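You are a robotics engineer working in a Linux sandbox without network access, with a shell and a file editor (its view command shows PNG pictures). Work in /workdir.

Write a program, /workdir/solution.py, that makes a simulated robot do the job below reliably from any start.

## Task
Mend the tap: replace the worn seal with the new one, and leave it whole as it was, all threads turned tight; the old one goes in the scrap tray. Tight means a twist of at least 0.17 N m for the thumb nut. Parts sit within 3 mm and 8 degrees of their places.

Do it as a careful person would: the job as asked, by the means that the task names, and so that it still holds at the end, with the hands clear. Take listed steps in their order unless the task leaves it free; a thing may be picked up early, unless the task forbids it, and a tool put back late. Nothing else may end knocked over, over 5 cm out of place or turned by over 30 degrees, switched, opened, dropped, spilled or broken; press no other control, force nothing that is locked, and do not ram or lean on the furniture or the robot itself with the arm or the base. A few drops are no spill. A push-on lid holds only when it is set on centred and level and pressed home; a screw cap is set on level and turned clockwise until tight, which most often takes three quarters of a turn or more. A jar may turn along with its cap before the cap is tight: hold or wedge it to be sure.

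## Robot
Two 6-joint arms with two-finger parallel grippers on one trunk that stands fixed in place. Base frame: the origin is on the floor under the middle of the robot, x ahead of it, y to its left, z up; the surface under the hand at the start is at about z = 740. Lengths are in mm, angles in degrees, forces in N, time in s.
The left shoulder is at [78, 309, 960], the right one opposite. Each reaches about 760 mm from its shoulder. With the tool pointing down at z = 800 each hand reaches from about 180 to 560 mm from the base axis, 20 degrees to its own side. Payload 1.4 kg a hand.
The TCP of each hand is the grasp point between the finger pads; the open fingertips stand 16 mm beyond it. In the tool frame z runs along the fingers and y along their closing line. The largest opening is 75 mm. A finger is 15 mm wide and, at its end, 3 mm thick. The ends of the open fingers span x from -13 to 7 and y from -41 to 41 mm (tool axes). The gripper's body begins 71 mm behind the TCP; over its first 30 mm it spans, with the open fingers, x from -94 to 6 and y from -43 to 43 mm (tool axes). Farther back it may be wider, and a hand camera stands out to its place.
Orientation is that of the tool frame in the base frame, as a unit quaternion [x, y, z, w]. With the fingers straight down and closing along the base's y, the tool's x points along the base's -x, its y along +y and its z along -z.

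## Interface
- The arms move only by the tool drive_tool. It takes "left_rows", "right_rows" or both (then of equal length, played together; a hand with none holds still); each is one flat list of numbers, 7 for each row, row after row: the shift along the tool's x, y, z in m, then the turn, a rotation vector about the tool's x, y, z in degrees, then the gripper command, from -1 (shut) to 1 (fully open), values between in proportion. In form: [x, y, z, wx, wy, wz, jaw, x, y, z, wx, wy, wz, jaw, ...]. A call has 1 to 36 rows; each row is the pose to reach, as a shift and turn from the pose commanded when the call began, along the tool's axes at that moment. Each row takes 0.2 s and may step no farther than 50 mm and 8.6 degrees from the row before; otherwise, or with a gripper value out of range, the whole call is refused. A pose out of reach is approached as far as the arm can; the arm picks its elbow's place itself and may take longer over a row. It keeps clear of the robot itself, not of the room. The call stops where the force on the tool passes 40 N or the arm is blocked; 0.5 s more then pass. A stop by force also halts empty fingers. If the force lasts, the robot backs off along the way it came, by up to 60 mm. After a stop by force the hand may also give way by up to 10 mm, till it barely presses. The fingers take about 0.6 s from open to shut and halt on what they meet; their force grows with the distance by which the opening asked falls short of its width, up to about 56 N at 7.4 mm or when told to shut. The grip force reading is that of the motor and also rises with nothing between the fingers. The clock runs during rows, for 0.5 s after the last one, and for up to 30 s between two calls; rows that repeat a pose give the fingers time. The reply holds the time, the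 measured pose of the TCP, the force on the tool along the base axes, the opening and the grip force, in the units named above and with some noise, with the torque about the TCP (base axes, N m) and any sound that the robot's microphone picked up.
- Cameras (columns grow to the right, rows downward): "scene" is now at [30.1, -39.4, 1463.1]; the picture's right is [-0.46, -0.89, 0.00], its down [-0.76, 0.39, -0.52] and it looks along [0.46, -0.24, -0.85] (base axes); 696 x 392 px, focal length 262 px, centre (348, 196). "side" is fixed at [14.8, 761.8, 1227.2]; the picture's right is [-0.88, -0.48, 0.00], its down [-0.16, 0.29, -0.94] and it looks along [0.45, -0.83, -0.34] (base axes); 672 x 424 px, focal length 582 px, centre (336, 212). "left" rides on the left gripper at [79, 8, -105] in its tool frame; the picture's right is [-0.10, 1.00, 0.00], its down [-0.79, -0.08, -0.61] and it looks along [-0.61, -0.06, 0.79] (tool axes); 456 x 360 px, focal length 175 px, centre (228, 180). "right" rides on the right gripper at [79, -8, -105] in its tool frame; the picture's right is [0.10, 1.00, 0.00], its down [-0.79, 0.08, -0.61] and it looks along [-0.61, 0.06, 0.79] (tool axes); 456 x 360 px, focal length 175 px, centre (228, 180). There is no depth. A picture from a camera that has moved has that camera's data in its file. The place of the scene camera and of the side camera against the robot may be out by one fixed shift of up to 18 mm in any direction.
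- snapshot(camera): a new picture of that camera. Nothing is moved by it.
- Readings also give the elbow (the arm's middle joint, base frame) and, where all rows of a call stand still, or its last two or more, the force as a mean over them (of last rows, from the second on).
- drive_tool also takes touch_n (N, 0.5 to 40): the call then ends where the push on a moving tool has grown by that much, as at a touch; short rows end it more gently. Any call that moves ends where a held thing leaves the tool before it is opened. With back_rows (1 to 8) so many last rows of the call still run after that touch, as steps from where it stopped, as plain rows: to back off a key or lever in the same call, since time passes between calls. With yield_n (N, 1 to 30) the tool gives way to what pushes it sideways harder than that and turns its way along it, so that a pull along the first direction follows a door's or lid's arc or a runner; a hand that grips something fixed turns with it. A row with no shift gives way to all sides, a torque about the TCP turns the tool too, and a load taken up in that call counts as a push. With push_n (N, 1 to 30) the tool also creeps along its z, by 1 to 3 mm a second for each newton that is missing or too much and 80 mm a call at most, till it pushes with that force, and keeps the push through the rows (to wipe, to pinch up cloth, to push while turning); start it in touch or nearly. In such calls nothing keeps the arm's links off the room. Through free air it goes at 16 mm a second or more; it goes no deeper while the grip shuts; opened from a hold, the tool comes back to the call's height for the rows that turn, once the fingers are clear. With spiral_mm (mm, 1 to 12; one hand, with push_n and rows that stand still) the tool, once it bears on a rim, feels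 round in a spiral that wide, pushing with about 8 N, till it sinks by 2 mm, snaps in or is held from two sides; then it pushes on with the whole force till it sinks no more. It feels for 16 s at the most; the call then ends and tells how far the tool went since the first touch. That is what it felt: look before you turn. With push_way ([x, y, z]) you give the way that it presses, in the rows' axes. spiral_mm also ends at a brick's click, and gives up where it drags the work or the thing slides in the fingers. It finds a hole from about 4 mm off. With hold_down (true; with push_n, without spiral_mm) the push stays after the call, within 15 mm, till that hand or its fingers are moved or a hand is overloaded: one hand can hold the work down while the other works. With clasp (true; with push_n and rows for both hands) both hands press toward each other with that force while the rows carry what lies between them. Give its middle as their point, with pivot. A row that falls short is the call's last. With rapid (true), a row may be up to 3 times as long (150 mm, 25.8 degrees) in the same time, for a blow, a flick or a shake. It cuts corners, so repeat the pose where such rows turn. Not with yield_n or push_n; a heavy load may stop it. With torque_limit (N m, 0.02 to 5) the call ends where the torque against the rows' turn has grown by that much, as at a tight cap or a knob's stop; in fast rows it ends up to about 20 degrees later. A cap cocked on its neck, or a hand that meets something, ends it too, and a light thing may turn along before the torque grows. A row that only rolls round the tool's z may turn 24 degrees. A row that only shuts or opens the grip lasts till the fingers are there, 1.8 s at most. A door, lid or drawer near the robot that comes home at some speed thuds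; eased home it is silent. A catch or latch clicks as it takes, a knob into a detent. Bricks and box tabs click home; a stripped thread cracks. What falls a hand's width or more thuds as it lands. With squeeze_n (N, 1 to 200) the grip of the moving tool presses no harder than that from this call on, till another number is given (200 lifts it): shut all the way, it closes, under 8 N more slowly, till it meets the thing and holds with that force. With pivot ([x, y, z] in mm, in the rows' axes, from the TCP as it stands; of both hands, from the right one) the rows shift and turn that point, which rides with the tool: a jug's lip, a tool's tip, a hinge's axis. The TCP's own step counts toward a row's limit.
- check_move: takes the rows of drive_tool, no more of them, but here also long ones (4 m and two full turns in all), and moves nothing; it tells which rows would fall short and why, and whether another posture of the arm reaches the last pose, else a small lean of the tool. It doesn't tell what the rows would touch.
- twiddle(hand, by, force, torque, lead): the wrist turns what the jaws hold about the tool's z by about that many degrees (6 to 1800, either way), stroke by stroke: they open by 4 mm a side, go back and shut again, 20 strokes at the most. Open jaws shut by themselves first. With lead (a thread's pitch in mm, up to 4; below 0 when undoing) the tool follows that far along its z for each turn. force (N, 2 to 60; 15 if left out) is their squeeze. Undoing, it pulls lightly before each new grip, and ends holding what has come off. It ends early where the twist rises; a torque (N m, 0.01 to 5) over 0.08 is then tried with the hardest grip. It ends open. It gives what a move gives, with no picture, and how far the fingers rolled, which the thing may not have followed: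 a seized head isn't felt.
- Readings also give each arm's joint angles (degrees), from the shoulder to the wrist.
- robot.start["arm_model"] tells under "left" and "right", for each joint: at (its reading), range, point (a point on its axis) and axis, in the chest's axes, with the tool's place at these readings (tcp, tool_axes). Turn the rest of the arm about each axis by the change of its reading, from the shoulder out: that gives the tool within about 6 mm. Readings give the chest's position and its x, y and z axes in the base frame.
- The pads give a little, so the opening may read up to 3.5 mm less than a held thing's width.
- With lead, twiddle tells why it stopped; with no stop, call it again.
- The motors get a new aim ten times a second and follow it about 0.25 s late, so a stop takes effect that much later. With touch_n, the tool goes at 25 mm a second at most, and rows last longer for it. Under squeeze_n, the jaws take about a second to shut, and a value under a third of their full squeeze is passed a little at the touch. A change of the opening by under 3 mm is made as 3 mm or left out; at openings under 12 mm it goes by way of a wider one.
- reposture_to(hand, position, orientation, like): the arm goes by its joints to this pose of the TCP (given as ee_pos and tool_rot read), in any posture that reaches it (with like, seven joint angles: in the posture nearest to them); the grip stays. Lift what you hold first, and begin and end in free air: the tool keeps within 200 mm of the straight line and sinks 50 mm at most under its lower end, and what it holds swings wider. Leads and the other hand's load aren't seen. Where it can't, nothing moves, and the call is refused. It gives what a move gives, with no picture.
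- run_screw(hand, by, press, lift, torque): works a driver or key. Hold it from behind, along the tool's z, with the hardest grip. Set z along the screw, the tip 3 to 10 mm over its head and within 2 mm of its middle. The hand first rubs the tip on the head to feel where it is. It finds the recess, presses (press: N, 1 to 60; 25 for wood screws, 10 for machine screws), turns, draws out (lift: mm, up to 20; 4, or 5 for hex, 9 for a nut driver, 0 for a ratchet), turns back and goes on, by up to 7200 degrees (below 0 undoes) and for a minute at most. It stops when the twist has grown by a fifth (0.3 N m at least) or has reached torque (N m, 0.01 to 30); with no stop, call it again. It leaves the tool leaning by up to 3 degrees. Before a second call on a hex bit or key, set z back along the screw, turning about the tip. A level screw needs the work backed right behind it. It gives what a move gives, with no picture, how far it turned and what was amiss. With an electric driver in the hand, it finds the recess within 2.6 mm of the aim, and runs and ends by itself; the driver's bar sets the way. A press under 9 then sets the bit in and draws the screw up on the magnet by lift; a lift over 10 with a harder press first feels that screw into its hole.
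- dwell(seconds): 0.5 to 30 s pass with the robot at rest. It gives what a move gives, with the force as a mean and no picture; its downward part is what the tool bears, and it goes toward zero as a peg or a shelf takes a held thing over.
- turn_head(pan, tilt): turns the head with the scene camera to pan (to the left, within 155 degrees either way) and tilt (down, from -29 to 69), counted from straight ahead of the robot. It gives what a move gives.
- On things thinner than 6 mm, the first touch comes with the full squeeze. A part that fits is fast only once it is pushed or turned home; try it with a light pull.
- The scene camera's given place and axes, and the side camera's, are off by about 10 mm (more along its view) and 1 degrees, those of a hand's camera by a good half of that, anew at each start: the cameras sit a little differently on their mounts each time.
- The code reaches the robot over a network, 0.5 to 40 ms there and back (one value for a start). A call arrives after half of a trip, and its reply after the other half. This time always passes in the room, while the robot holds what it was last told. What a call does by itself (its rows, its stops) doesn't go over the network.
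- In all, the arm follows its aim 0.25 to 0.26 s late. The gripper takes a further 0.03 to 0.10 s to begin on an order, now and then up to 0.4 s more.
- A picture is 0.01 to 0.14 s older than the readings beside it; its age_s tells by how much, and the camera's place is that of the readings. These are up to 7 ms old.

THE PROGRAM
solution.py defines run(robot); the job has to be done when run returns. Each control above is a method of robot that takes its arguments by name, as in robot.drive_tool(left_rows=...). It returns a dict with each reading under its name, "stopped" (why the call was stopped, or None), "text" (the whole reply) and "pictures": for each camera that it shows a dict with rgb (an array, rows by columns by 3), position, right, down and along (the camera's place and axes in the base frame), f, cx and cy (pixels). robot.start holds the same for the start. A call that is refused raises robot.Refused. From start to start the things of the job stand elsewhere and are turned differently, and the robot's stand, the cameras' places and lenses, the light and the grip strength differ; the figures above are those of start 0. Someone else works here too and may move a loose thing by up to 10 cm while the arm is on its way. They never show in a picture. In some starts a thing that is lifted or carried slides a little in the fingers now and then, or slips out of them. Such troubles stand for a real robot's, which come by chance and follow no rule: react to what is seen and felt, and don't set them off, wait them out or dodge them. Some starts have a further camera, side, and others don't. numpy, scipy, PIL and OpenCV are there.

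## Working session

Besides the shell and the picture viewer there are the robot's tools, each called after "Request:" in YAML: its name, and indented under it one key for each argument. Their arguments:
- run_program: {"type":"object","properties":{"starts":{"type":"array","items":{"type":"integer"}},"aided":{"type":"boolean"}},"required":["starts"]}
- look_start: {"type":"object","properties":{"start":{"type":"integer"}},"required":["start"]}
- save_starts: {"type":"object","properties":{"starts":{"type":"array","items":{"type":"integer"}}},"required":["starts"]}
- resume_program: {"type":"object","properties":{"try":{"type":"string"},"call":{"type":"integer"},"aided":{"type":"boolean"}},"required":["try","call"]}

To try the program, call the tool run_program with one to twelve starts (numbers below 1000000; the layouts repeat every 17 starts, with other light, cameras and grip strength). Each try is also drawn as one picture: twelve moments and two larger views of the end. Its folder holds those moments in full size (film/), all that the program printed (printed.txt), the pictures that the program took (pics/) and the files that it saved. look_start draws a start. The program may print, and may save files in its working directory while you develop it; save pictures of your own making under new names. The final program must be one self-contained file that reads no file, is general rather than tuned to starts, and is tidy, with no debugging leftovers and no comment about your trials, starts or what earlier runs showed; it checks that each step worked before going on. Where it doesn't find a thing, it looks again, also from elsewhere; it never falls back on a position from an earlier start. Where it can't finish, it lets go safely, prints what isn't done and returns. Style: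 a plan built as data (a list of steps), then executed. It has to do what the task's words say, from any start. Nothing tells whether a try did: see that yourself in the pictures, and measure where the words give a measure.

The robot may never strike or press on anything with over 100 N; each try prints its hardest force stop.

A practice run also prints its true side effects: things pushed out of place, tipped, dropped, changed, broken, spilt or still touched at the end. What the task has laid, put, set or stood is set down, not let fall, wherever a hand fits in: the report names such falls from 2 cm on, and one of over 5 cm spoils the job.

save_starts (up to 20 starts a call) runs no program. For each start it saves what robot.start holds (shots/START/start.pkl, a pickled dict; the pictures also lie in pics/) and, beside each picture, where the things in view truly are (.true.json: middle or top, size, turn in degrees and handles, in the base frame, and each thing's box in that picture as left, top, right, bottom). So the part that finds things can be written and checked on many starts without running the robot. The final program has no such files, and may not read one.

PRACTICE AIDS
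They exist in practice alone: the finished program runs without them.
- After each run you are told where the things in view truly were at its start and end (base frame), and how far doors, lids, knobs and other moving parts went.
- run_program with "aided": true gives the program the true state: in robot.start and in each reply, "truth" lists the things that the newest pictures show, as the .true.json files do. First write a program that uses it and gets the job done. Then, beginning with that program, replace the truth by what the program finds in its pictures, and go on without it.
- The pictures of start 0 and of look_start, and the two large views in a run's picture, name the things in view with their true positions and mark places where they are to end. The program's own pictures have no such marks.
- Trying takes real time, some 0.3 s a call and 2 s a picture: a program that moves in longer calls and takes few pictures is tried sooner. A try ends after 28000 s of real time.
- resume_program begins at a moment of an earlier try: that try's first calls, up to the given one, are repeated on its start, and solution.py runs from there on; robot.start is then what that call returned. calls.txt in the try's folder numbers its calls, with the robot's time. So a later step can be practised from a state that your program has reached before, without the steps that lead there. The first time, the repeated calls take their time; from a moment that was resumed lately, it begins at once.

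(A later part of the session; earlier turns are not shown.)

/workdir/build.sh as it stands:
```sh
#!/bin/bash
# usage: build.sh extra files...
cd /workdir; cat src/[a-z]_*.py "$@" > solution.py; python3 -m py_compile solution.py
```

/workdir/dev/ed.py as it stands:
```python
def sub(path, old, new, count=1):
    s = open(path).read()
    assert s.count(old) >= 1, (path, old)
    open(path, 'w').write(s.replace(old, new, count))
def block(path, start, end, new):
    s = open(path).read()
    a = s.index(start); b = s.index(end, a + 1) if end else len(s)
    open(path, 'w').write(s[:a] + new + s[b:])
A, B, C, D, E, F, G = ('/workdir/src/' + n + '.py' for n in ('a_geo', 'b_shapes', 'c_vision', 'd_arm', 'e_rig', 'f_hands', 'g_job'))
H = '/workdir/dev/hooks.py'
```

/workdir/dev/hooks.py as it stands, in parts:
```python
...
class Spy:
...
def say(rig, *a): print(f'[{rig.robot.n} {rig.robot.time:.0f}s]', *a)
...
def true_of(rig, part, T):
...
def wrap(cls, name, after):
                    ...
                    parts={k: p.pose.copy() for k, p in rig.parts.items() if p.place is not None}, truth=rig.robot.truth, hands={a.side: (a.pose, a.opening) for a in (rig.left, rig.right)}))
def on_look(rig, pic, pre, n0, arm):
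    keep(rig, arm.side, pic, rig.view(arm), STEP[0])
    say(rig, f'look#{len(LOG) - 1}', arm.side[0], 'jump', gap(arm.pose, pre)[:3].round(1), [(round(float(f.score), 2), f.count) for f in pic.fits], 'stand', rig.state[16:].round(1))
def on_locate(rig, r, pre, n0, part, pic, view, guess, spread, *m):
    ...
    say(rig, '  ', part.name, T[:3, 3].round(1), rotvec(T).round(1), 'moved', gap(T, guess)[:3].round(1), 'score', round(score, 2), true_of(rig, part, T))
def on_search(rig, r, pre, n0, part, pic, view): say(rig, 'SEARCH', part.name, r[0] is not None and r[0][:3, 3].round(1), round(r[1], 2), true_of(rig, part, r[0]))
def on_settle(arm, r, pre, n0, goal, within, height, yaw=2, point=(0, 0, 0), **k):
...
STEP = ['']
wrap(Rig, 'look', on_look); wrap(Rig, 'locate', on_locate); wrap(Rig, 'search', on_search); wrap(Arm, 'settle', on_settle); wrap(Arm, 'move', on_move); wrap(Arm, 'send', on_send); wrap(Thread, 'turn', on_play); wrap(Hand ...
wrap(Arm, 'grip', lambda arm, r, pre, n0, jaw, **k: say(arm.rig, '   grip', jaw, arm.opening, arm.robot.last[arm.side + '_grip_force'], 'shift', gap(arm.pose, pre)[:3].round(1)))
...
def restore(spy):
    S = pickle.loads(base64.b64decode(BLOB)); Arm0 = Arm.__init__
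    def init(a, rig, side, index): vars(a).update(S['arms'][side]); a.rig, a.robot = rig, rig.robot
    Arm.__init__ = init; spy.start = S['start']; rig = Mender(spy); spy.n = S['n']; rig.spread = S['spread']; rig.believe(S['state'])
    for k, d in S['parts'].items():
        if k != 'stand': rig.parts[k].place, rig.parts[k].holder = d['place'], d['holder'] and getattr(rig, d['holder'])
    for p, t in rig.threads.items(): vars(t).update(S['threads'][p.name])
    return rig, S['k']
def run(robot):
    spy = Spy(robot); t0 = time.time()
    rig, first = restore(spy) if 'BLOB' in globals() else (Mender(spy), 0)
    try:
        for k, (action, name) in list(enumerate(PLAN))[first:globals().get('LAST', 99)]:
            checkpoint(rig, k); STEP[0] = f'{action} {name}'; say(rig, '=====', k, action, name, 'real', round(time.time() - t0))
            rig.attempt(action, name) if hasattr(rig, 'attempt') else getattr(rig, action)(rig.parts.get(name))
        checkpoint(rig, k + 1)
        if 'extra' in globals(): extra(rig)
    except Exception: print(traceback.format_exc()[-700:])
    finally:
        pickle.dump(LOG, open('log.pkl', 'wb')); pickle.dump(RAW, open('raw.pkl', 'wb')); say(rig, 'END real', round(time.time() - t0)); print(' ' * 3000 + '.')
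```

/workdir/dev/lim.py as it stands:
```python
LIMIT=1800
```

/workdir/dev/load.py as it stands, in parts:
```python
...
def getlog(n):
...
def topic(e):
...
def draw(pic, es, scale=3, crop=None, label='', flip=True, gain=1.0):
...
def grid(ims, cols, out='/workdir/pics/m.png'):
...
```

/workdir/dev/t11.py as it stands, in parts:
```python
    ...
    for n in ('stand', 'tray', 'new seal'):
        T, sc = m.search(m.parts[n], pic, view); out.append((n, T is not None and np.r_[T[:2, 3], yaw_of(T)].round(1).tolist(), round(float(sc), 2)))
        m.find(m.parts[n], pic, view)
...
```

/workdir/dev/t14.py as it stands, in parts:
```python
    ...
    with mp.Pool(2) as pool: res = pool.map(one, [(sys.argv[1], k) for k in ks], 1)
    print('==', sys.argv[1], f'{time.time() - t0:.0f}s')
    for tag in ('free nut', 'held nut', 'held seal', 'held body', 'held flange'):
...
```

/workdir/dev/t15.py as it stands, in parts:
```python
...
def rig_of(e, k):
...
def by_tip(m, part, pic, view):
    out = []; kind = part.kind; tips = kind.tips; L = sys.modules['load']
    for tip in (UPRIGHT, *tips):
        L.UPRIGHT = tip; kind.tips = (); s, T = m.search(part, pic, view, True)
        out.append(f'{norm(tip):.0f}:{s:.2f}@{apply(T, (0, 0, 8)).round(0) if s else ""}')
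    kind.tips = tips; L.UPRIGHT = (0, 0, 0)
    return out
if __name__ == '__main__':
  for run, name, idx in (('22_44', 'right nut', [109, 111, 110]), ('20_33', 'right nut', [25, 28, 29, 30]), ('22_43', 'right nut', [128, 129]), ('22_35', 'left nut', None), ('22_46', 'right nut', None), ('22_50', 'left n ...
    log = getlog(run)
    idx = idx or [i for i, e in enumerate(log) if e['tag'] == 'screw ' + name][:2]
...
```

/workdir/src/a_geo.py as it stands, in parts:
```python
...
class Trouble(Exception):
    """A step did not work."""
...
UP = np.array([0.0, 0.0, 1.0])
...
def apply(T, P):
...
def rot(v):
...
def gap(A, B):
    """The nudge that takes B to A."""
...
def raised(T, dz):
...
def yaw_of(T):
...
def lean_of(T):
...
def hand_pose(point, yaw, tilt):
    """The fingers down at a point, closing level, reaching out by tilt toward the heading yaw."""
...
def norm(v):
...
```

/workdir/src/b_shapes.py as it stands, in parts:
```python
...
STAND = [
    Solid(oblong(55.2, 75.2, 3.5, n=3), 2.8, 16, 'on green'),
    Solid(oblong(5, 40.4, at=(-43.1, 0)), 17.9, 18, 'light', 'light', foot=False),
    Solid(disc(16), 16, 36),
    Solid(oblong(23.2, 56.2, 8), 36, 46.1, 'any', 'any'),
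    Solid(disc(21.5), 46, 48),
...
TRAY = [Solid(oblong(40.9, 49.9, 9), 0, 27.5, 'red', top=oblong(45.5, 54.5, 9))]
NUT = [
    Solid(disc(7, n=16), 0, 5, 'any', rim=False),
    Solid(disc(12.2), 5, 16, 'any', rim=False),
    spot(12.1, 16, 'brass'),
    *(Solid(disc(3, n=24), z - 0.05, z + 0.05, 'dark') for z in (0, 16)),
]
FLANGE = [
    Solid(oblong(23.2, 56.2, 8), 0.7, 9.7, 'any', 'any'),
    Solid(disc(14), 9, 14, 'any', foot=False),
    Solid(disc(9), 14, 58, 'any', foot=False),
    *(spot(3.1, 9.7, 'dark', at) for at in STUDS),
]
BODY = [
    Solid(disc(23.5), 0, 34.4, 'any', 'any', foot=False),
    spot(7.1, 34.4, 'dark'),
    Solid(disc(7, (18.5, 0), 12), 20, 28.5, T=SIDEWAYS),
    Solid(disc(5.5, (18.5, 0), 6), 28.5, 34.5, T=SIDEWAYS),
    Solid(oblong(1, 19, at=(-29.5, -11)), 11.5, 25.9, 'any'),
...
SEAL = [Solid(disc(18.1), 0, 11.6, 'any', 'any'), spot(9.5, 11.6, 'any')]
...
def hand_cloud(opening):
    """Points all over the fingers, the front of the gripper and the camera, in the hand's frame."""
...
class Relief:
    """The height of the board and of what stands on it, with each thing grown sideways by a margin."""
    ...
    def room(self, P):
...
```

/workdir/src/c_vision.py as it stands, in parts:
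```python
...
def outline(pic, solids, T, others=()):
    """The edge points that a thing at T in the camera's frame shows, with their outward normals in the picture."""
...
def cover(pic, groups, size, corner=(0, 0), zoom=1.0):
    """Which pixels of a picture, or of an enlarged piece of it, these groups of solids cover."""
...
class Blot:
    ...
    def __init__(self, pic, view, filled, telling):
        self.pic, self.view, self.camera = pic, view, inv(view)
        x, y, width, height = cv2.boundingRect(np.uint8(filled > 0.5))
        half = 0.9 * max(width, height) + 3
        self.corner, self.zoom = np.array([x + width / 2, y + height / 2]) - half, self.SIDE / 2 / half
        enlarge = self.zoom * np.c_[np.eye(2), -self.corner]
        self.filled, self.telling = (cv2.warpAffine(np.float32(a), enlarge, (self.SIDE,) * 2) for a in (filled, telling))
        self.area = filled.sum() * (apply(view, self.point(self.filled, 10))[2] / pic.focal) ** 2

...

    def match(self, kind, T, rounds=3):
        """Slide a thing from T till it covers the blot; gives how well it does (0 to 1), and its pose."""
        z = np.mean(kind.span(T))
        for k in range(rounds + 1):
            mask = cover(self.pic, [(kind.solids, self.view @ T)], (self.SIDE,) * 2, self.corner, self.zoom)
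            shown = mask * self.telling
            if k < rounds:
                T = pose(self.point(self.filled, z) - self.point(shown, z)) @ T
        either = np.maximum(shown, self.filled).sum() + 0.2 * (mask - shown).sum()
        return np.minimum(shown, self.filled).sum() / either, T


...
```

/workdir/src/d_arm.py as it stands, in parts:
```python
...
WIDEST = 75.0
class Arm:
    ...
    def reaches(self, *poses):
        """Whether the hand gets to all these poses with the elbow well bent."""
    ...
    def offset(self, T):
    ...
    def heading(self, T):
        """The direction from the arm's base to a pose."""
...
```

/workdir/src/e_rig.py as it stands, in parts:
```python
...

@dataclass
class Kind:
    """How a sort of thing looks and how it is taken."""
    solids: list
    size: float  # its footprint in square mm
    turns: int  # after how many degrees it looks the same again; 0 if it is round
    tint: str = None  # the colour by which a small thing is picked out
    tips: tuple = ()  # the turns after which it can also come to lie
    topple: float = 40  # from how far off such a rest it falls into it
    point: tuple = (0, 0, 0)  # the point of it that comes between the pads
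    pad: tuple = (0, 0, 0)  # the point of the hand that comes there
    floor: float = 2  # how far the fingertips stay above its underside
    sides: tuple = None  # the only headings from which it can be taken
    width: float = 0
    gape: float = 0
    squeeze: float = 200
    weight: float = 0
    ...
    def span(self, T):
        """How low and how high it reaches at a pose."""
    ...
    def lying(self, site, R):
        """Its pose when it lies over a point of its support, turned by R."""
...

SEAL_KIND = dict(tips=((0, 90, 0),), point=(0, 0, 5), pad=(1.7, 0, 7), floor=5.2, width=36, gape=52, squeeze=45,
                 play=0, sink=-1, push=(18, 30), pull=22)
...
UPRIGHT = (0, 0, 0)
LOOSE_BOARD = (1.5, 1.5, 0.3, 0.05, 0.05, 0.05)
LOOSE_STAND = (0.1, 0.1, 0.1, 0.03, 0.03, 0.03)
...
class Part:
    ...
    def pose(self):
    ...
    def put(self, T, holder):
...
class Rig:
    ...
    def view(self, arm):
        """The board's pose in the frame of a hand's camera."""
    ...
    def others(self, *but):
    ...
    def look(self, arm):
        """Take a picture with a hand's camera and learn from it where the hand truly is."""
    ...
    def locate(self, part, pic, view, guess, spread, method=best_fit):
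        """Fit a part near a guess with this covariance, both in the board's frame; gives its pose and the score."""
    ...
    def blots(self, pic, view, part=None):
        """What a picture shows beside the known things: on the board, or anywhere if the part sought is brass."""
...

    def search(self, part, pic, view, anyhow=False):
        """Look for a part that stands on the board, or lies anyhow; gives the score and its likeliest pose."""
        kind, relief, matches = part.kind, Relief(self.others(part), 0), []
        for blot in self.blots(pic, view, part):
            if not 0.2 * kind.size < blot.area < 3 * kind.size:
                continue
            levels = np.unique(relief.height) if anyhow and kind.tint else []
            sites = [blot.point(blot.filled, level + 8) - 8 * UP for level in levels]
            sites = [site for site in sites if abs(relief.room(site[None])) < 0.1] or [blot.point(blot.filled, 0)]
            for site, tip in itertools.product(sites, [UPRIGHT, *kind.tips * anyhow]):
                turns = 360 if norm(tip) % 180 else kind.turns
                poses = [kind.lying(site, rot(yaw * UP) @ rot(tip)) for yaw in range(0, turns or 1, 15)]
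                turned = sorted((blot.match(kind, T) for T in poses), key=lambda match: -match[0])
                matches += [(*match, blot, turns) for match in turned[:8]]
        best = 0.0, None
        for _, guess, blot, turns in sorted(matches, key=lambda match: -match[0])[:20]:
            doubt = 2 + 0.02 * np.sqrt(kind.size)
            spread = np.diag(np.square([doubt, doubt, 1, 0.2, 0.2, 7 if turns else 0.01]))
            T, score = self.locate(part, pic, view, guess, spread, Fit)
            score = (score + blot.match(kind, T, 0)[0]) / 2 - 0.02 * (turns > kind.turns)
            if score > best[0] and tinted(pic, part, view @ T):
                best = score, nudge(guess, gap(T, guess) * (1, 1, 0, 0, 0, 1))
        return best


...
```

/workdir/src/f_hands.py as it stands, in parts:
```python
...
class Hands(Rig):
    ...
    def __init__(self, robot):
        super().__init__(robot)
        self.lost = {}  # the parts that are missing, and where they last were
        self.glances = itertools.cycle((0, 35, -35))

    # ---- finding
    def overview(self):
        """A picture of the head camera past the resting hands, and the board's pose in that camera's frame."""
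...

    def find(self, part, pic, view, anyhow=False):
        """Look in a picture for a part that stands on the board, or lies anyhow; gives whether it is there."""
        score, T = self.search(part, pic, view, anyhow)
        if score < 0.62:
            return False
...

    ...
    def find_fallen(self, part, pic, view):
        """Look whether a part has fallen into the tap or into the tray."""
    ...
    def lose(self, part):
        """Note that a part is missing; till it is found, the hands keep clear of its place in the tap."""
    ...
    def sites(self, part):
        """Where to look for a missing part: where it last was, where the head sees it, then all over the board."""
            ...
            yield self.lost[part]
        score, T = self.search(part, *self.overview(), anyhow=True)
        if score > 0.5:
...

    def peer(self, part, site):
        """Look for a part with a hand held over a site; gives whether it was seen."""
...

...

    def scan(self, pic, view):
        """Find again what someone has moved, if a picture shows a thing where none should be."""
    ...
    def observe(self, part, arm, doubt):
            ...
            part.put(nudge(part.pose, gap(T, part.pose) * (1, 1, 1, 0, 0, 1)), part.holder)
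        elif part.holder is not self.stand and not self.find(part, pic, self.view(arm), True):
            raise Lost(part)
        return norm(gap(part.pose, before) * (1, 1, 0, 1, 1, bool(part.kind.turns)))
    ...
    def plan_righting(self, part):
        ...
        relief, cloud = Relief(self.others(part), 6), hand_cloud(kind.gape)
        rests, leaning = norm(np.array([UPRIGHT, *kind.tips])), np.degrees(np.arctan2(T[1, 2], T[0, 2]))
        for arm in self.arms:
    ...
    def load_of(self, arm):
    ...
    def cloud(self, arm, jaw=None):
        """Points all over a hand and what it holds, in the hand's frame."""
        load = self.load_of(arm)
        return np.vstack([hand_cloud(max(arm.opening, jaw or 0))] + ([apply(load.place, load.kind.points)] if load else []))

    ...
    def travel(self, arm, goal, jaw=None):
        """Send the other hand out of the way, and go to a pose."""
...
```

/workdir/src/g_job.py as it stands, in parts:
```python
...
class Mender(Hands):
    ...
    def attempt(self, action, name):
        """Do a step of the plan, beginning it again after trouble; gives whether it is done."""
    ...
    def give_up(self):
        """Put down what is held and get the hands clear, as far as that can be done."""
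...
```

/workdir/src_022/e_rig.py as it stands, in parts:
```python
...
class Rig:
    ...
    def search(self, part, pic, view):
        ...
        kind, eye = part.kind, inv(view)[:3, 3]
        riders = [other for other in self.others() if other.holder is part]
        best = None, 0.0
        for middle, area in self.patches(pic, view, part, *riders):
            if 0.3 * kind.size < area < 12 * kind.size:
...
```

View /workdir/pics/m.png

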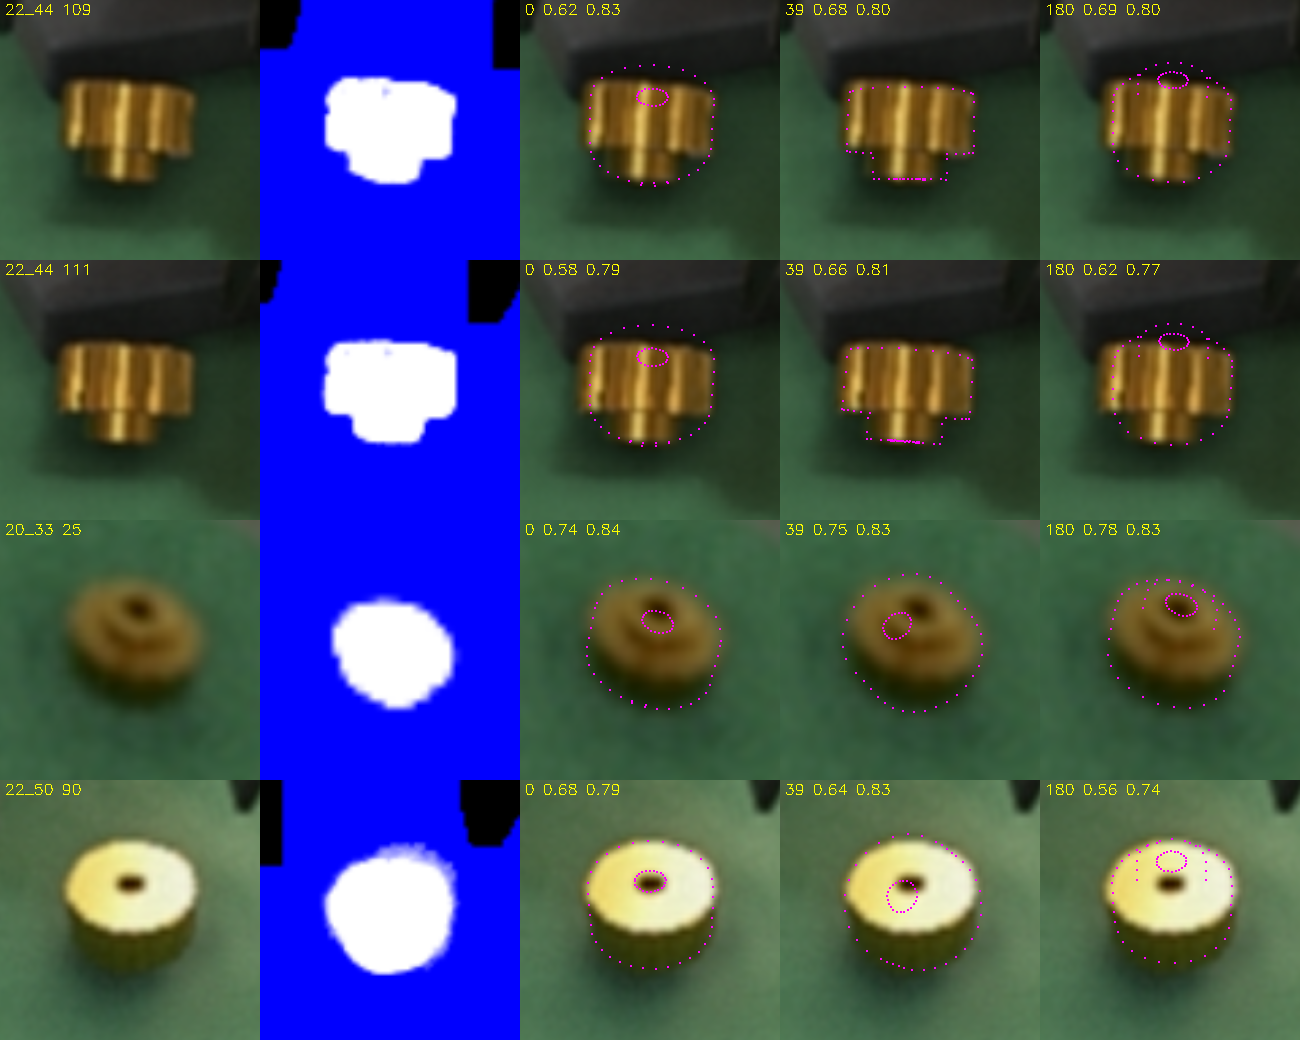

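```bash
cd /workdir/dev; python3 - <<'EOF'
from ed import *
sub(E, "    tips: tuple = ()  # the turns after which it can also come to lie\n", "    rests: tuple = (UPRIGHT,)  # the turns after which it can come to lie\n")
sub(E, "@dataclass\nclass Kind:", "UPRIGHT = (0, 0, 0)\n\n\n@dataclass\nclass Kind:")
sub(E, "}\nUPRIGHT = (0, 0, 0)\n", "}\n")
block(E, "SEAL_KIND = dict(", "LOOSE_BOARD", '''SEAL_KIND = dict(rests=(UPRIGHT, (0, 90, 0)), point=(0, 0, 5), pad=(1.7, 0, 7), floor=5.2, width=36, gape=52,
                 squeeze=45, play=0, sink=-1, push=(18, 30), pull=22)
KINDS = {
    'stand': Kind(STAND, 16500, 180),
    'tray': Kind(TRAY, 9000, 180),
    'nut': Kind(NUT, 450, 0, 'brass', rests=(UPRIGHT, (0, 39, 0), (0, 90, 0), (0, 180, 0)), topple=19,
                point=(0, 0, 11), floor=2.5, width=24, gape=42, squeeze=45, weight=0.4,
                loose=(0.15, 0.15, 0.8, 0.3, 0.3, 0.01), parking=(-90, 175)),
    'flange': Kind(FLANGE, 5000, 180, rests=(UPRIGHT, (0, 106, 0), (134, 0, 0)), point=(0, 0, 38), width=18, gape=42,
                   weight=3.0, loose=(0.5, 0.5, 0.15, 0.1, 0.1, 0.6), parking=(75, 140)),
    'body': Kind(BODY, 3200, 360, rests=(UPRIGHT, (180, 0, 0)), point=(-5.5, 0, 18), sides=(90, -90), width=58,
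                 gape=WIDEST, weight=3.6, parking=(0, 145)),
    'new seal': Kind(SEAL, 750, 0, 'white', **SEAL_KIND),
    'worn seal': Kind(SEAL, 750, 0, 'brass', **SEAL_KIND),
}
''')
sub(E, '''    def search(self, part, pic, view, anyhow=False):
        """Look for a part that stands on the board, or lies anyhow; gives the score and its likeliest pose."""''',
'''    def search(self, part, pic, view, rests=None):
        """Look for a part that stands on the board, or lies anywhere in these ways; gives the score and its pose."""''')
sub(E, "if anyhow and kind.tint else []", "if rests and kind.tint else []")
sub(E, '''            for site, tip in itertools.product(sites, [UPRIGHT, *kind.tips * anyhow]):
                turns = 360 if norm(tip) % 180 else kind.turns
                poses = [kind.lying(site, rot(yaw * UP) @ rot(tip)) for''', '''            for site, rest in itertools.product(sites, rests or [UPRIGHT]):
                turns = 360 if norm(rest) % 180 else kind.turns
                poses = [kind.lying(site, rot(yaw * UP) @ rot(rest)) for''')
sub(F, "        self.glances = itertools.cycle((0, 35, -35))\n", "")
sub(F, '''    def find(self, part, pic, view, anyhow=False):
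        """Look in a picture for a part that stands on the board, or lies anyhow; gives whether it is there."""
        score, T = self.search(part, pic, view, anyhow)
        if score < 0.62:''', '''    def find(self, part, pic, view, rests=None):
        """Look in a picture for a part; gives whether it is there."""
        score, T = self.search(part, pic, view, rests)
        if score < 0.58:''')
sub(F, "self.overview(), anyhow=True)", "self.overview(), part.kind.rests)")
block(F, "    def peer(self, part, site):", "    def scan(self", '''    def peer(self, site, swing=0):
        """Hold a hand over a site; gives its picture and the board's pose in it, or None if no hand gets there."""
        T, relief = pose(site), Relief(self.others(), 12, TALLEST)
        for arm in sorted(self.arms, key=lambda arm: norm(arm.offset(T))):
            jaw = None if self.load_of(arm) else WIDEST
            for tilt in (5, 20, 35):
                hand = hand_pose(site, arm.heading(T) + swing, tilt)
                hand = raised(hand, 10 - relief.room(apply(hand, self.cloud(arm, jaw))))
                if arm.reaches(hand):
                    self.travel(arm, hand, jaw)
                    return self.look(arm), self.view(arm)
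        return None

    def identify(self, part):
        """Tell how a part lies by looking at it from three sides; gives whether it is there."""
        finds, axis = {rest: [] for rest in part.kind.rests}, [(0, 0, 0), (0, 0, part.kind.height)]
        for sight in filter(None, (self.peer(part.pose[:3, 3], swing) for swing in (40, -40, 0))):
            for rest in finds:
                score, T = self.search(part, *sight, [rest])
                finds[rest] += [(score, T)] * int(score > 0.5)
        merits = [(sum(max(other - norm(apply(T, axis) - apply(U, axis)).mean() / 40, 0) for other, U in found), T)
                  for found in finds.values() for _, T in found]
        merit, T = max(merits, key=lambda merit: merit[0], default=(0, None))
        if merit > 0.65:
            part.put(T, None)
        return merit > 0.65

    def seek(self, part):
        """Look for a missing part till a hand has seen it from near."""
        for sight in filter(None, map(self.peer, self.sites(part))):
            if self.find_fallen(part, *sight) or self.find(part, *sight, part.kind.rests) and self.identify(part):
                del self.lost[part]
                return
            self.lose(part)
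        raise Trouble(f'the {part.name} is nowhere to be seen')

''')
sub(F, "        elif part.holder is not self.stand and not self.find(part, pic, self.view(arm), True):\n", "        elif part.holder is not self.stand:\n")
sub(F, "norm(np.array([UPRIGHT, *kind.tips]))", "norm(np.array(kind.rests))")
sub(F, "        return np.vstack([hand_cloud(max(arm.opening, jaw or 0))] + ([apply(load.place, load.kind.points)] if load else []))",
       "        hand = hand_cloud(max(arm.opening, jaw or 0))\n        return hand if load is None else np.vstack([hand, apply(load.place, load.kind.points)])")
sub(H, "def on_look(rig, pic, pre, n0, arm):\n", "FITS = []\ndef on_look(rig, pic, pre, n0, arm):\n")
sub(H, "[(round(float(f.score), 2), f.count) for f in pic.fits], 'stand', rig.state[16:].round(1))", "' '.join(FITS), 'stand', rig.state[16:].round(1)); FITS.clear()")
sub(H, "def on_search(rig, r, pre, n0, part, pic, view): say(rig, 'SEARCH', part.name, r[0] is not None and r[0][:3, 3].round(1), round(r[1], 2), true_of(rig, part, r[0]))",
       "def on_search(rig, r, pre, n0, part, pic, view, rests=None): say(rig, 'SEARCH', sys._getframe(2).f_code.co_name, part.name, r[1] is not None and (r[1][:3, 3].round(1), 'lean', int(lean_of(r[1])), 'to', int(np.degrees(np.arctan2(r[1][1, 2], r[1][0, 2])))), round(r[0], 2), true_of(rig, part, r[1]))")
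sub(H, "wrap(Mender, 'recover', lambda rig, r, pre, n0, t: say(rig, 'RECOVERED', t))", "wrap(Mender, 'recover', lambda rig, r, pre, n0, t, p: say(rig, 'RECOVERED', t))\nwrap(Rig, 'sight', lambda rig, f, pre, n0, pic, arm, part, loose: FITS.append(f\"{part.name[0] if part else 'b'}{f.score:.2f}/{f.count}\"))\nwrap(Hands, 'plan_righting', lambda rig, r, pre, n0, part: say(rig, 'RIGHTING', part.name, int(lean_of(part.pose)), r and (r[0].side, 'tilts', round(180 - lean_of(part.pose @ r[1])), round(180 - lean_of(r[2] @ r[1])), 'goal', r[2][:3, 3], 'lean', round(lean_of(r[2])))))\nwrap(Hands, 'seek', lambda rig, r, pre, n0, part: say(rig, 'FOUND', part.name, part.pose[:3, 3], 'lean', int(lean_of(part.pose)), part.holder and part.holder.name, true_of(rig, part, part.pose)))")
sub(H, "            rig.attempt(action, name) if hasattr(rig, 'attempt') else getattr(rig, action)(rig.parts.get(name))\n", "            if not rig.attempt(action, name): rig.give_up(); print('Not done', action, name); break\n")
sub(H, "def init(a, rig, side, index): vars(a).update(S['arms'][side]);", "def init(a, rig, side, index): vars(a).update(dict(stale=False, trusted=S['arms'][side]['trail'].copy()), **S['arms'][side]);")
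sub(H, "    for p, t in rig.threads.items(): vars(t).update(S['threads'][p.name])\n", "    for p, t in rig.threads.items(): vars(t).update({k: v for k, v in S['threads'][p.name].items() if k not in ('low', 'high')})\n")
sub(H, "rig.parts[k].holder = d['place'], d['holder'] and getattr(rig, d['holder'])", "rig.parts[k].holder = d['place'], d['holder'] and getattr(rig, d['holder'])")
sub('t15.py', "    out = []; kind = part.kind; tips = kind.tips; L = sys.modules['load']\n    for tip in (UPRIGHT, *tips):\n        L.UPRIGHT = tip; kind.tips = (); s, T = m.search(part, pic, view, True)", "    out = []\n    for tip in part.kind.rests:\n        s, T = m.search(part, pic, view, [tip])")
sub('t15.py', "    kind.tips = tips; L.UPRIGHT = (0, 0, 0)\n", "")
sub('t11.py', "T, sc = m.search(", "sc, T = m.search(")
EOF
(cd ..; ./build.sh dev/hooks.py dev/lim.py; awk 'length > 120 {print FILENAME": "FNR}' src/*.py); python3 t11.py
```

```text
src/c_vision.py: 175
016_start0 [('stand', [-2.2, 0.0, -0.1], 0.8), ('tray', [-3.0, -266.5, 178.8], 0.89), ('new seal', [-116.0, 170.9, 0.0], 0.82)] 3
016_start1 [('stand', [13.1, 0.7, 0.2], 0.6), ('tray', [-2.3, -266.2, 1.0], 0.77), ('new seal', [-98.1, 198.6, -0.0], 0.8)] 3
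016_start9 [('stand', [-1.3, 0.8, 0.1], 0.83), ('tray', [-3.2, -265.8, -0.5], 0.9), ('new seal', [42.2, 227.0, 0.0], 0.86)] 3
017_start2 [('stand', [-0.9, -0.6, -0.1], 0.82), ('tray', [-2.3, -266.6, 179.1], 0.88), ('new seal', [36.6, 235.2, 0.0], 0.8)] 3
017_start3 [('stand', [-2.4, 0.7, 0.2], 0.82), ('tray', [-2.5, -265.8, 2.9], 0.75), ('new seal', [70.1, 211.9, 0.0], 0.82)] 3
018_start10 [('stand', [16.0, 0.3, -0.2], 0.62), ('tray', [-2.2, -266.4, 0.4], 0.87), ('new seal', [-76.6, 224.5, 0.0], 0.82)] 3
018_start2 [('stand', [-1.4, -1.0, -0.1], 0.81), ('tray', [-1.7, -267.1, 179.3], 0.85), ('new seal', [37.1, 235.1, 0.0], 0.81)] 3
018_start3 [('stand', [-1.8, 0.4, 0.3], 0.77), ('tray', [-2.7, -266.5, 1.6], 0.81), ('new seal', [70.2, 211.7, 0.0], 0.79)] 3
018_start4 [('stand', [-1.5, 1.3, 0.1], 0.82), ('tray', [-2.2, -267.1, -0.5], 0.78), ('new seal', [22.6, 194.2, 0.0], 0.8)] 4
018_start5 [('stand', [-1.7, 1.3, 0.3], 0.86), ('tray', [-1.5, -265.7, -0.3], 0.77), ('new seal', [-66.9, 247.7, 0.0], 0.78)] 3
018_start7 [('stand', [-1.5, 0.1, 0.1], 0.86), ('tray', [-1.5, -266.2, 179.7], 0.87), ('new seal', [18.1, 215.4, 0.0], 0.82)] 4
019_start3 [('stand', [-2.4, 0.6, 0.2], 0.82), ('tray', [-2.4, -265.9, 2.8], 0.75), ('new seal', [70.1, 211.9, 0.0], 0.82)] 3
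019_start9 [('stand', [-1.3, 0.4, 0.3], 0.81), ('tray', [-2.4, -265.1, -1.5], 0.84), ('new seal', [42.4, 226.9, -0.0], 0.86)] 3
020_start17 [('stand', [-2.9, 0.1, -0.1], 0.82), ('tray', [-2.7, -267.8, 1.2], 0.82), ('new seal', [-116.2, 170.5, 0.0], 0.78)] 4
020_start18 [('stand', [14.4, -0.0, 0.4], 0.64), ('tray', [-0.9, -266.5, -1.3], 0.83), ('new seal', [-99.1, 196.6, -0.0], 0.83)] 3
020_start20 [('stand', [-0.9, 0.4, 0.1], 0.81), ('tray', [-2.4, -266.0, 0.3], 0.83), ('new seal', [70.5, 211.7, 0.0], 0.81)] 3
020_start24 [('stand', [-1.4, -0.4, 0.6], 0.85), ('tray', [-1.7, -266.4, 0.1], 0.87), ('new seal', [17.9, 215.3, 0.0], 0.85)] 3
020_start25 [('stand', [-1.4, 0.7, 0.0], 0.84), ('tray', [-3.0, -266.4, 3.2], 0.83), ('new seal', [-107.5, 183.3, 0.0], 0.83)] 3
020_start26 [('stand', [-0.8, 1.5, 0.1], 0.82), ('tray', [-1.3, -266.5, -0.0], 0.79), ('new seal', [41.7, 227.3, 0.0], 0.91)] 3
020_start28 [('stand', [-1.5, 0.2, 0.3], 0.87), ('tray', [-1.6, -266.1, 0.9], 0.87), ('new seal', [0.7, 153.1, 0.0], 0.81)] 3
020_start33 [('stand', [-1.1, 1.4, 0.2], 0.83), ('tray', [-2.0, -266.8, -0.2], 0.75), ('new seal', [29.8, 197.4, -0.0], 0.77)] 4
022_start34 [('stand', [-1.8, 0.5, -0.2], 0.85), ('tray', [-2.3, -266.2, 177.5], 0.86), ('new seal', [-115.6, 171.1, -0.0], 0.83)] 3
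022_start35 [('stand', [-1.7, 0.7, 0.2], 0.84), ('tray', [-3.3, -265.5, 177.2], 0.82), ('new seal', [-98.2, 197.8, -0.0], 0.81)] 3
022_start36 [('stand', [15.6, -0.9, -0.4], 0.63), ('tray', [-2.7, -267.7, 0.5], 0.86), ('new seal', [36.8, 235.0, -0.0], 0.83)] 3
022_start37 [('stand', [-1.4, 0.6, 0.0], 0.8), ('tray', [-2.0, -265.8, 1.0], 0.82), ('new seal', [71.1, 212.2, 0.0], 0.82)] 3
022_start38 [('stand', [-1.4, 0.2, 0.1], 0.81), ('tray', [-3.5, -265.9, -1.9], 0.88), ('new seal', [22.9, 193.5, 0.0], 0.88)] 3
022_start41 [('stand', [-1.2, 0.0, 0.0], 0.85), ('tray', [-2.5, -266.3, -0.2], 0.89), ('new seal', [18.2, 215.7, 0.0], 0.77)] 3
022_start42 [('stand', [17.5, -0.0, -0.2], 0.64), ('tray', [-3.2, -265.6, 2.6], 0.87), ('new seal', [-107.3, 182.4, 0.0], 0.81)] 3
022_start43 [('stand', [-1.3, 0.9, 0.1], 0.81), ('tray', [-2.4, -266.2, 0.8], 0.82), ('new seal', [42.0, 226.9, 0.0], 0.82)] 3
022_start44 [('stand', [-1.4, -0.3, 0.4], 0.82), ('tray', [-2.7, -266.2, 1.5], 0.94), ('new seal', [-76.5, 223.4, 0.0], 0.82)] 3
022_start45 [('stand', [-1.4, -0.4, -179.3], 0.88), ('tray', [-1.9, -265.7, -0.0], 0.85), ('new seal', [0.5, 152.6, 0.0], 0.81)] 4
022_start46 [('stand', [-0.5, 0.2, -180.0], 0.86), ('tray', [-0.9, -265.9, 1.5], 0.83), ('new seal', [-95.9, 226.7, 0.0], 0.8)] 3
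022_start50 [('stand', [-1.6, 2.2, 0.1], 0.88), ('tray', [-0.6, -265.1, 2.7], 0.74), ('new seal', [29.8, 197.7, -0.0], 0.86)] 3
```

```bash
cd /workdir/dev; cat > t20.py <<'EOF'
# t20.py run... : scan() and observe-scores on logged pictures
from t15 import *
for run in sys.argv[1:]:
    log = getlog(run); low = {}; t0 = time.time(); n = 0
    for i, e in enumerate(log):
        if e['side'] == 'scene' or e['tag'] in ('cal',): continue
        m = rig_of(e, int(run[3:])); pic, view = topic(e), e['view']; arm = getattr(m, e['side'])
        for p in m.parts.values():
            if p.place is not None and p.holder is None and p.pose[2, 3] > 8 and p is not m.stand: p.put(p.pose, arm)
        if m.parts['worn seal'].holder is None and norm(gap(m.parts['worn seal'].pose, m.tray.pose)[:2]) < 40: m.parts['worn seal'].put(m.parts['worn seal'].pose, m.tray)
        before = {k: p.pose for k, p in m.parts.items() if p.place is not None}
        t1 = time.time(); m.scan(pic, view); n += time.time() - t1 > 0.4
        for k, T in before.items():
            if norm(gap(m.parts[k].pose, T)) > 0.1: print(run, i, e['tag'], 'SCAN moved', k, gap(m.parts[k].pose, T).round(0))
        name = e['tag'].split(' ', 1)[1]
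        if name in before and before[name][2, 3] < 8:
            T, s = m.locate(m.parts[name], pic, view, before[name], np.diag(np.square([2, 2, .5, .2, .2, .01]))); low.setdefault(name, []).append(round(float(s), 2))
    print(run, low, 'searches', n, f'{time.time() - t0:.0f}s')
EOF
(python3 t20.py 22_34 22_42 22_43 22_50 22_36 > /tmp/a.txt 2>&1 &  python3 t20.py 20_18 22_35 22_38 22_41 22_45 22_46 > /tmp/b.txt 2>&1; wait); cat /tmp/a.txt /tmp/b.txt
```

```text
22_34 49 mount new seal SCAN moved left nut [72. 15. -0.  0.  0. 40.]
22_34 50 mount new seal SCAN moved left nut [71. 14. -0.  0.  0. 40.]
22_34 51 mount new seal SCAN moved left nut [70. 14. -0.  0.  0. 40.]
22_34 52 mount new seal SCAN moved left nut [70. 14. -0.  0.  0. 40.]
22_34 53 mount new seal SCAN moved left nut [70. 14. -0.  0.  0. 40.]
22_34 {'left nut': [0.93], 'right nut': [0.92], 'flange': [0.9], 'body': [0.94], 'worn seal': [0.87], 'new seal': [0.96, 0.89, 0.88, 0.81, 0.92, 0.89, 0.94, 0.98, 0.98, 0.98, 0.97, 0.97, 0.98, 0.96, 0.95, 0.94, 0.98, 0.97, 0.88, 0.97, 0.97, 0.97, 1.0, 0.94]} searches 3 10s
22_42 8 survey None SCAN moved new seal [ 96. -11.   0.   0.   0.  -0.]
22_42 9 unscrew left nut SCAN moved new seal [ 96. -11.   0.   0.   0.  -0.]
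22_42 10 unscrew left nut SCAN moved new seal [ 96. -11.   0.   0.   0.  -0.]
22_42 15 unscrew left nut SCAN moved new seal [ 96. -11.  -0.   0.   0.  -0.]
22_42 16 unscrew left nut SCAN moved new seal [ 96. -12.   0.   0.   0.  -0.]
22_42 17 unscrew left nut SCAN moved new seal [ 97. -11.   0.   0.   0.  -0.]
22_42 32 take_off flange SCAN moved new seal [ 96. -11.   0.   0.   0.   0.]
22_42 33 take_off flange SCAN moved new seal [ 96. -11.   0.   0.   0.  -0.]
22_42 39 take_off body SCAN moved new seal [ 97. -12.   0.   0.   0.  -0.]
22_42 40 take_off body SCAN moved new seal [ 97. -11.   0.   0.   0.  -0.]
22_42 56 mount new seal SCAN moved new seal [100. -10.   0.   0.  -0.  -0.]
22_42 {'left nut': [0.97], 'right nut': [0.97], 'flange': [0.94], 'body': [0.91], 'worn seal': [0.94, 0.99, 0.99, 0.97, 0.98, 0.91], 'new seal': [0.14, 0.97, 0.94, 0.86, 0.87, 0.95, 0.97, 0.97, 0.92, 0.92, 0.97, 0.98, 0.94, 0.95, 0.87, 0.97, 1.0, 0.92, 0.95, 0.91, 1.0, 0.95, 0.98, 0.92, 0.91]} searches 0 6s
22_43 {'left nut': [0.93, 0.95, 0.89, 0.92, 1.0], 'right nut': [0.97, 1.0, 1.0, 0.97, 0.84, 1.0, 0.97, 1.0, 1.0, 0.98, 0.99, 0.99, 1.0, 1.0, 0.95, 0.96, 0.98, 1.0, 0.96, 0.89], 'flange': [0.84, 0.94, 0.95, 0.92, 0.93], 'body': [0.9, 0.28, 0.44, 0.75, 0.0, 0.43, 0.31, 0.31, 0.29, 0.49, 0.52, 0.0, 0.45, 0.29, 0.28, 0.26, 0.5, 0.72, 0.86, 0.86, 0.91, 0.89], 'worn seal': [0.94, 0.97, 0.9, 0.96, 0.81, 0.88], 'new seal': [0.94, 0.95, 0.94, 0.97, 0.92, 0.91, 0.94, 0.8, 0.8, 0.82]} searches 6 20s
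22_50 {'left nut': [0.0, 0.0, 0.78, 0.61, 0.89, 0.95, 0.92], 'right nut': [0.98, 0.95, 0.97, 0.98, 1.0], 'flange': [0.93, 0.9, 0.84, 0.87, 0.87], 'body': [0.85, 0.83, 0.82, 0.88, 0.88], 'worn seal': [0.9], 'new seal': [0.88, 0.9, 0.94, 0.89]} searches 0 10s
22_36 {'left nut': [0.95], 'right nut': [0.77], 'flange': [0.86], 'body': [0.92], 'worn seal': [0.86], 'new seal': [0.99, 0.97, 0.93, 0.89, 0.91, 0.9, 0.94, 0.99, 0.88, 0.99, 0.97, 0.85, 0.91, 0.87, 0.9, 0.9, 0.94, 0.96, 0.88, 0.97, 0.96, 0.87, 0.87, 0.91]} searches 0 5s
20_18 {'left nut': [0.75], 'right nut': [0.96], 'flange': [0.93], 'body': [0.91], 'worn seal': [0.56], 'new seal': [0.96, 0.97, 0.9, 0.91, 0.96, 0.97, 0.96, 0.91, 0.91, 0.97, 0.97, 0.96, 0.91, 0.85, 0.97, 0.94, 0.96, 0.91, 0.89, 0.97, 0.96, 0.96, 0.9, 0.83]} searches 3 17s
22_35 {'left nut': [0.95, 0.95, 0.95, 0.97, 1.0], 'right nut': [0.93, 0.92, 0.93, 0.97, 0.92], 'flange': [0.92, 0.95, 0.93, 0.95, 0.95], 'body': [0.89, 0.84, 0.86, 0.92, 0.94], 'worn seal': [0.89, 0.92, 0.9, 0.94, 0.81, 0.96], 'new seal': [0.94, 0.94, 0.91, 0.87]} searches 0 9s
22_38 {'left nut': [0.92, 0.92, 0.9, 0.92, 0.98], 'right nut': [0.97, 0.95, 0.91, 0.97, 0.96], 'flange': [0.9, 0.92, 0.93, 0.94, 0.93], 'body': [0.9, 0.88, 0.93, 0.93, 0.94], 'worn seal': [0.81], 'new seal': [0.94, 0.96, 0.93, 0.95]} searches 2 8s
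22_41 {'left nut': [0.94, 0.93, 0.92, 0.98, 0.98], 'right nut': [0.93, 0.88, 0.92, 0.95, 1.0], 'flange': [0.91, 0.98, 0.97, 0.92, 0.94], 'body': [0.91, 0.88, 0.94, 0.94, 0.93], 'worn seal': [0.92], 'new seal': [0.96, 0.83, 0.82, 0.92]} searches 0 5s
22_45 {'left nut': [0.9, 0.95, 0.92, 0.92, 0.96], 'right nut': [0.89, 0.97, 0.9, 0.94, 1.0], 'flange': [0.92, 0.95, 0.94, 0.95, 0.96], 'body': [0.91, 0.89, 0.94, 0.95, 0.94], 'worn seal': [0.91], 'new seal': [0.87, 0.9, 0.85, 0.85]} searches 0 6s
22_46 {'left nut': [0.81, 0.85, 0.95, 0.91, 1.0], 'right nut': [0.93, 0.97, 0.97, 0.95, 0.96], 'flange': [0.89, 0.92, 0.95, 0.91, 0.96], 'body': [0.86, 0.8, 0.84, 0.88, 0.91], 'worn seal': [0.91], 'new seal': [0.91, 0.9, 0.9, 0.8]} searches 0 6s
```

```bash
cd /workdir/dev; python3 - <<'EOF'
from ed import *
sub(C, '''        self.filled, self.telling = (cv2.warpAffine(np.float32(a), enlarge, (self.SIDE,) * 2) for a in (filled, telling))
''', '''        self.filled = cv2.warpAffine(np.float32(filled), enlarge, (self.SIDE,) * 2)
        self.telling = cv2.warpAffine(np.float32(telling), enlarge, (self.SIDE,) * 2)
''')
sub(C, '''    def match(self, kind, T, rounds=3):
        """Slide a thing from T till it covers the blot; gives how well it does (0 to 1), and its pose."""
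        z = np.mean(kind.span(T))
        for k in range(rounds + 1):
            mask = cover(self.pic, [(kind.solids, self.view @ T)], (self.SIDE,) * 2, self.corner, self.zoom)
''', '''    def match(self, kind, riders, T, rounds=3):
        """Slide a thing, with the parts on it, from T onto the blot; gives how well it covers it, and its pose."""
        z = np.mean(kind.span(T))
        for k in range(rounds + 1):
            groups = [(kind.solids, self.view @ T)] + [(part.solids, self.view @ T @ part.place) for part in riders]
            mask = cover(self.pic, groups, (self.SIDE,) * 2, self.corner, self.zoom)
''')
sub(E, "        for blot in self.blots(pic, view, part):\n            if not 0.2", "        riders = [other for other in self.others() if other.holder is part]\n        for blot in self.blots(pic, view, part):\n            if not 0.2")
sub(E, "blot.match(kind, T) for T in poses", "blot.match(kind, riders, T) for T in poses")
sub(E, "blot.match(kind, T, 0)[0]", "blot.match(kind, riders, T, 0)[0]")
sub(E, "doubt = 2 + 0.02 * np.sqrt(kind.size)", "doubt = 1.5 + 0.04 * np.sqrt(kind.size)")
EOF
python3 t11.py | cut -c1-75 | awk '{printf "%s %s %s %s %s %s\n", $1,$3,$4,$5,$6,$7}' | column -c 200
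cat > t21.py <<'EOF'
from t15 import *
ims = []
for run, idx in (('22_43', (59, 60, 62)), ('20_18', (53, 54, 56))):
    log = getlog(run)
    for i in idx:
        e = log[i]; m = rig_of(e, int(run[3:])); pic, view = topic(e), e['view']; p = m.parts['body']
        s, T = m.search(p, pic, view)
        print(run, i, p.pose[:3, 3], [(b.point(b.filled, 8)[:2].round(0), round(b.area)) for b in m.blots(pic, view)], [(b.point(b.filled, 8)[:2].round(0), round(b.area)) for b in m.blots(pic, view, p)], s, T is not None and (T[:3, 3], yaw_of(T)))
        ims.append(draw(pic, [outline(pic, p.solids, view @ p.pose)] + ([outline(pic, p.solids, view @ T)] if s else []), 1, None, f'{run} {i}'))
grid(ims, 3)
EOF
python3 t21.py
```

```text
22_43 59 [-33.82 298.86   0.11] [(array([ 45., 296.]), 1593), (array([ 60., 256.]), 582)] [(array([ 28., 290.]), 3496)] 0.5806177806854248 (array([ 34.  , 282.22,  -0.  ]), np.float64(91.05536593773601))
22_43 60 [-33.82 298.86   0.11] [(array([ 46., 298.]), 1401), (array([ 57., 256.]), 481)] [(array([ 28., 292.]), 3191)] 0.5227922607105946 (array([ 38.08, 282.03,   0.  ]), np.float64(91.01665263483547))
22_43 62 [-33.82 298.86   0.11] [(array([ 74., 312.]), 982)] [(array([ 28., 316.]), 2255)] 0.39102763449936584 (array([ 47.12, 318.85,   0.  ]), np.float64(88.01255124011934))
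20_18 53 [-17.08 267.66   0.15] [(array([-64., 324.]), 1503), (array([  43., -213.]), 135)] [(array([-57., 320.]), 1923), (array([  43., -213.]), 133)] 0.3642961014601518 (array([-55.59, 326.35,   0.  ]), np.float64(80.91127189017871))
20_18 54 [-17.08 267.66   0.15] [(array([-69., 323.]), 1126)] [(array([-62., 320.]), 1436)] 0.2930302766918325 (array([-54.6 , 329.87,   0.  ]), np.float64(90.46472336457977))
20_18 56 [-17.08 267.66   0.15] [(array([-96., 326.]), 369), (array([-14., 316.]), 516)] [(array([-96., 326.]), 368), (array([ -3., 306.]), 1185)] 0.42500474459522375 (array([  5.36, 311.95,   0.  ]), np.float64(104.5617785092773))bash: column: command not found
```

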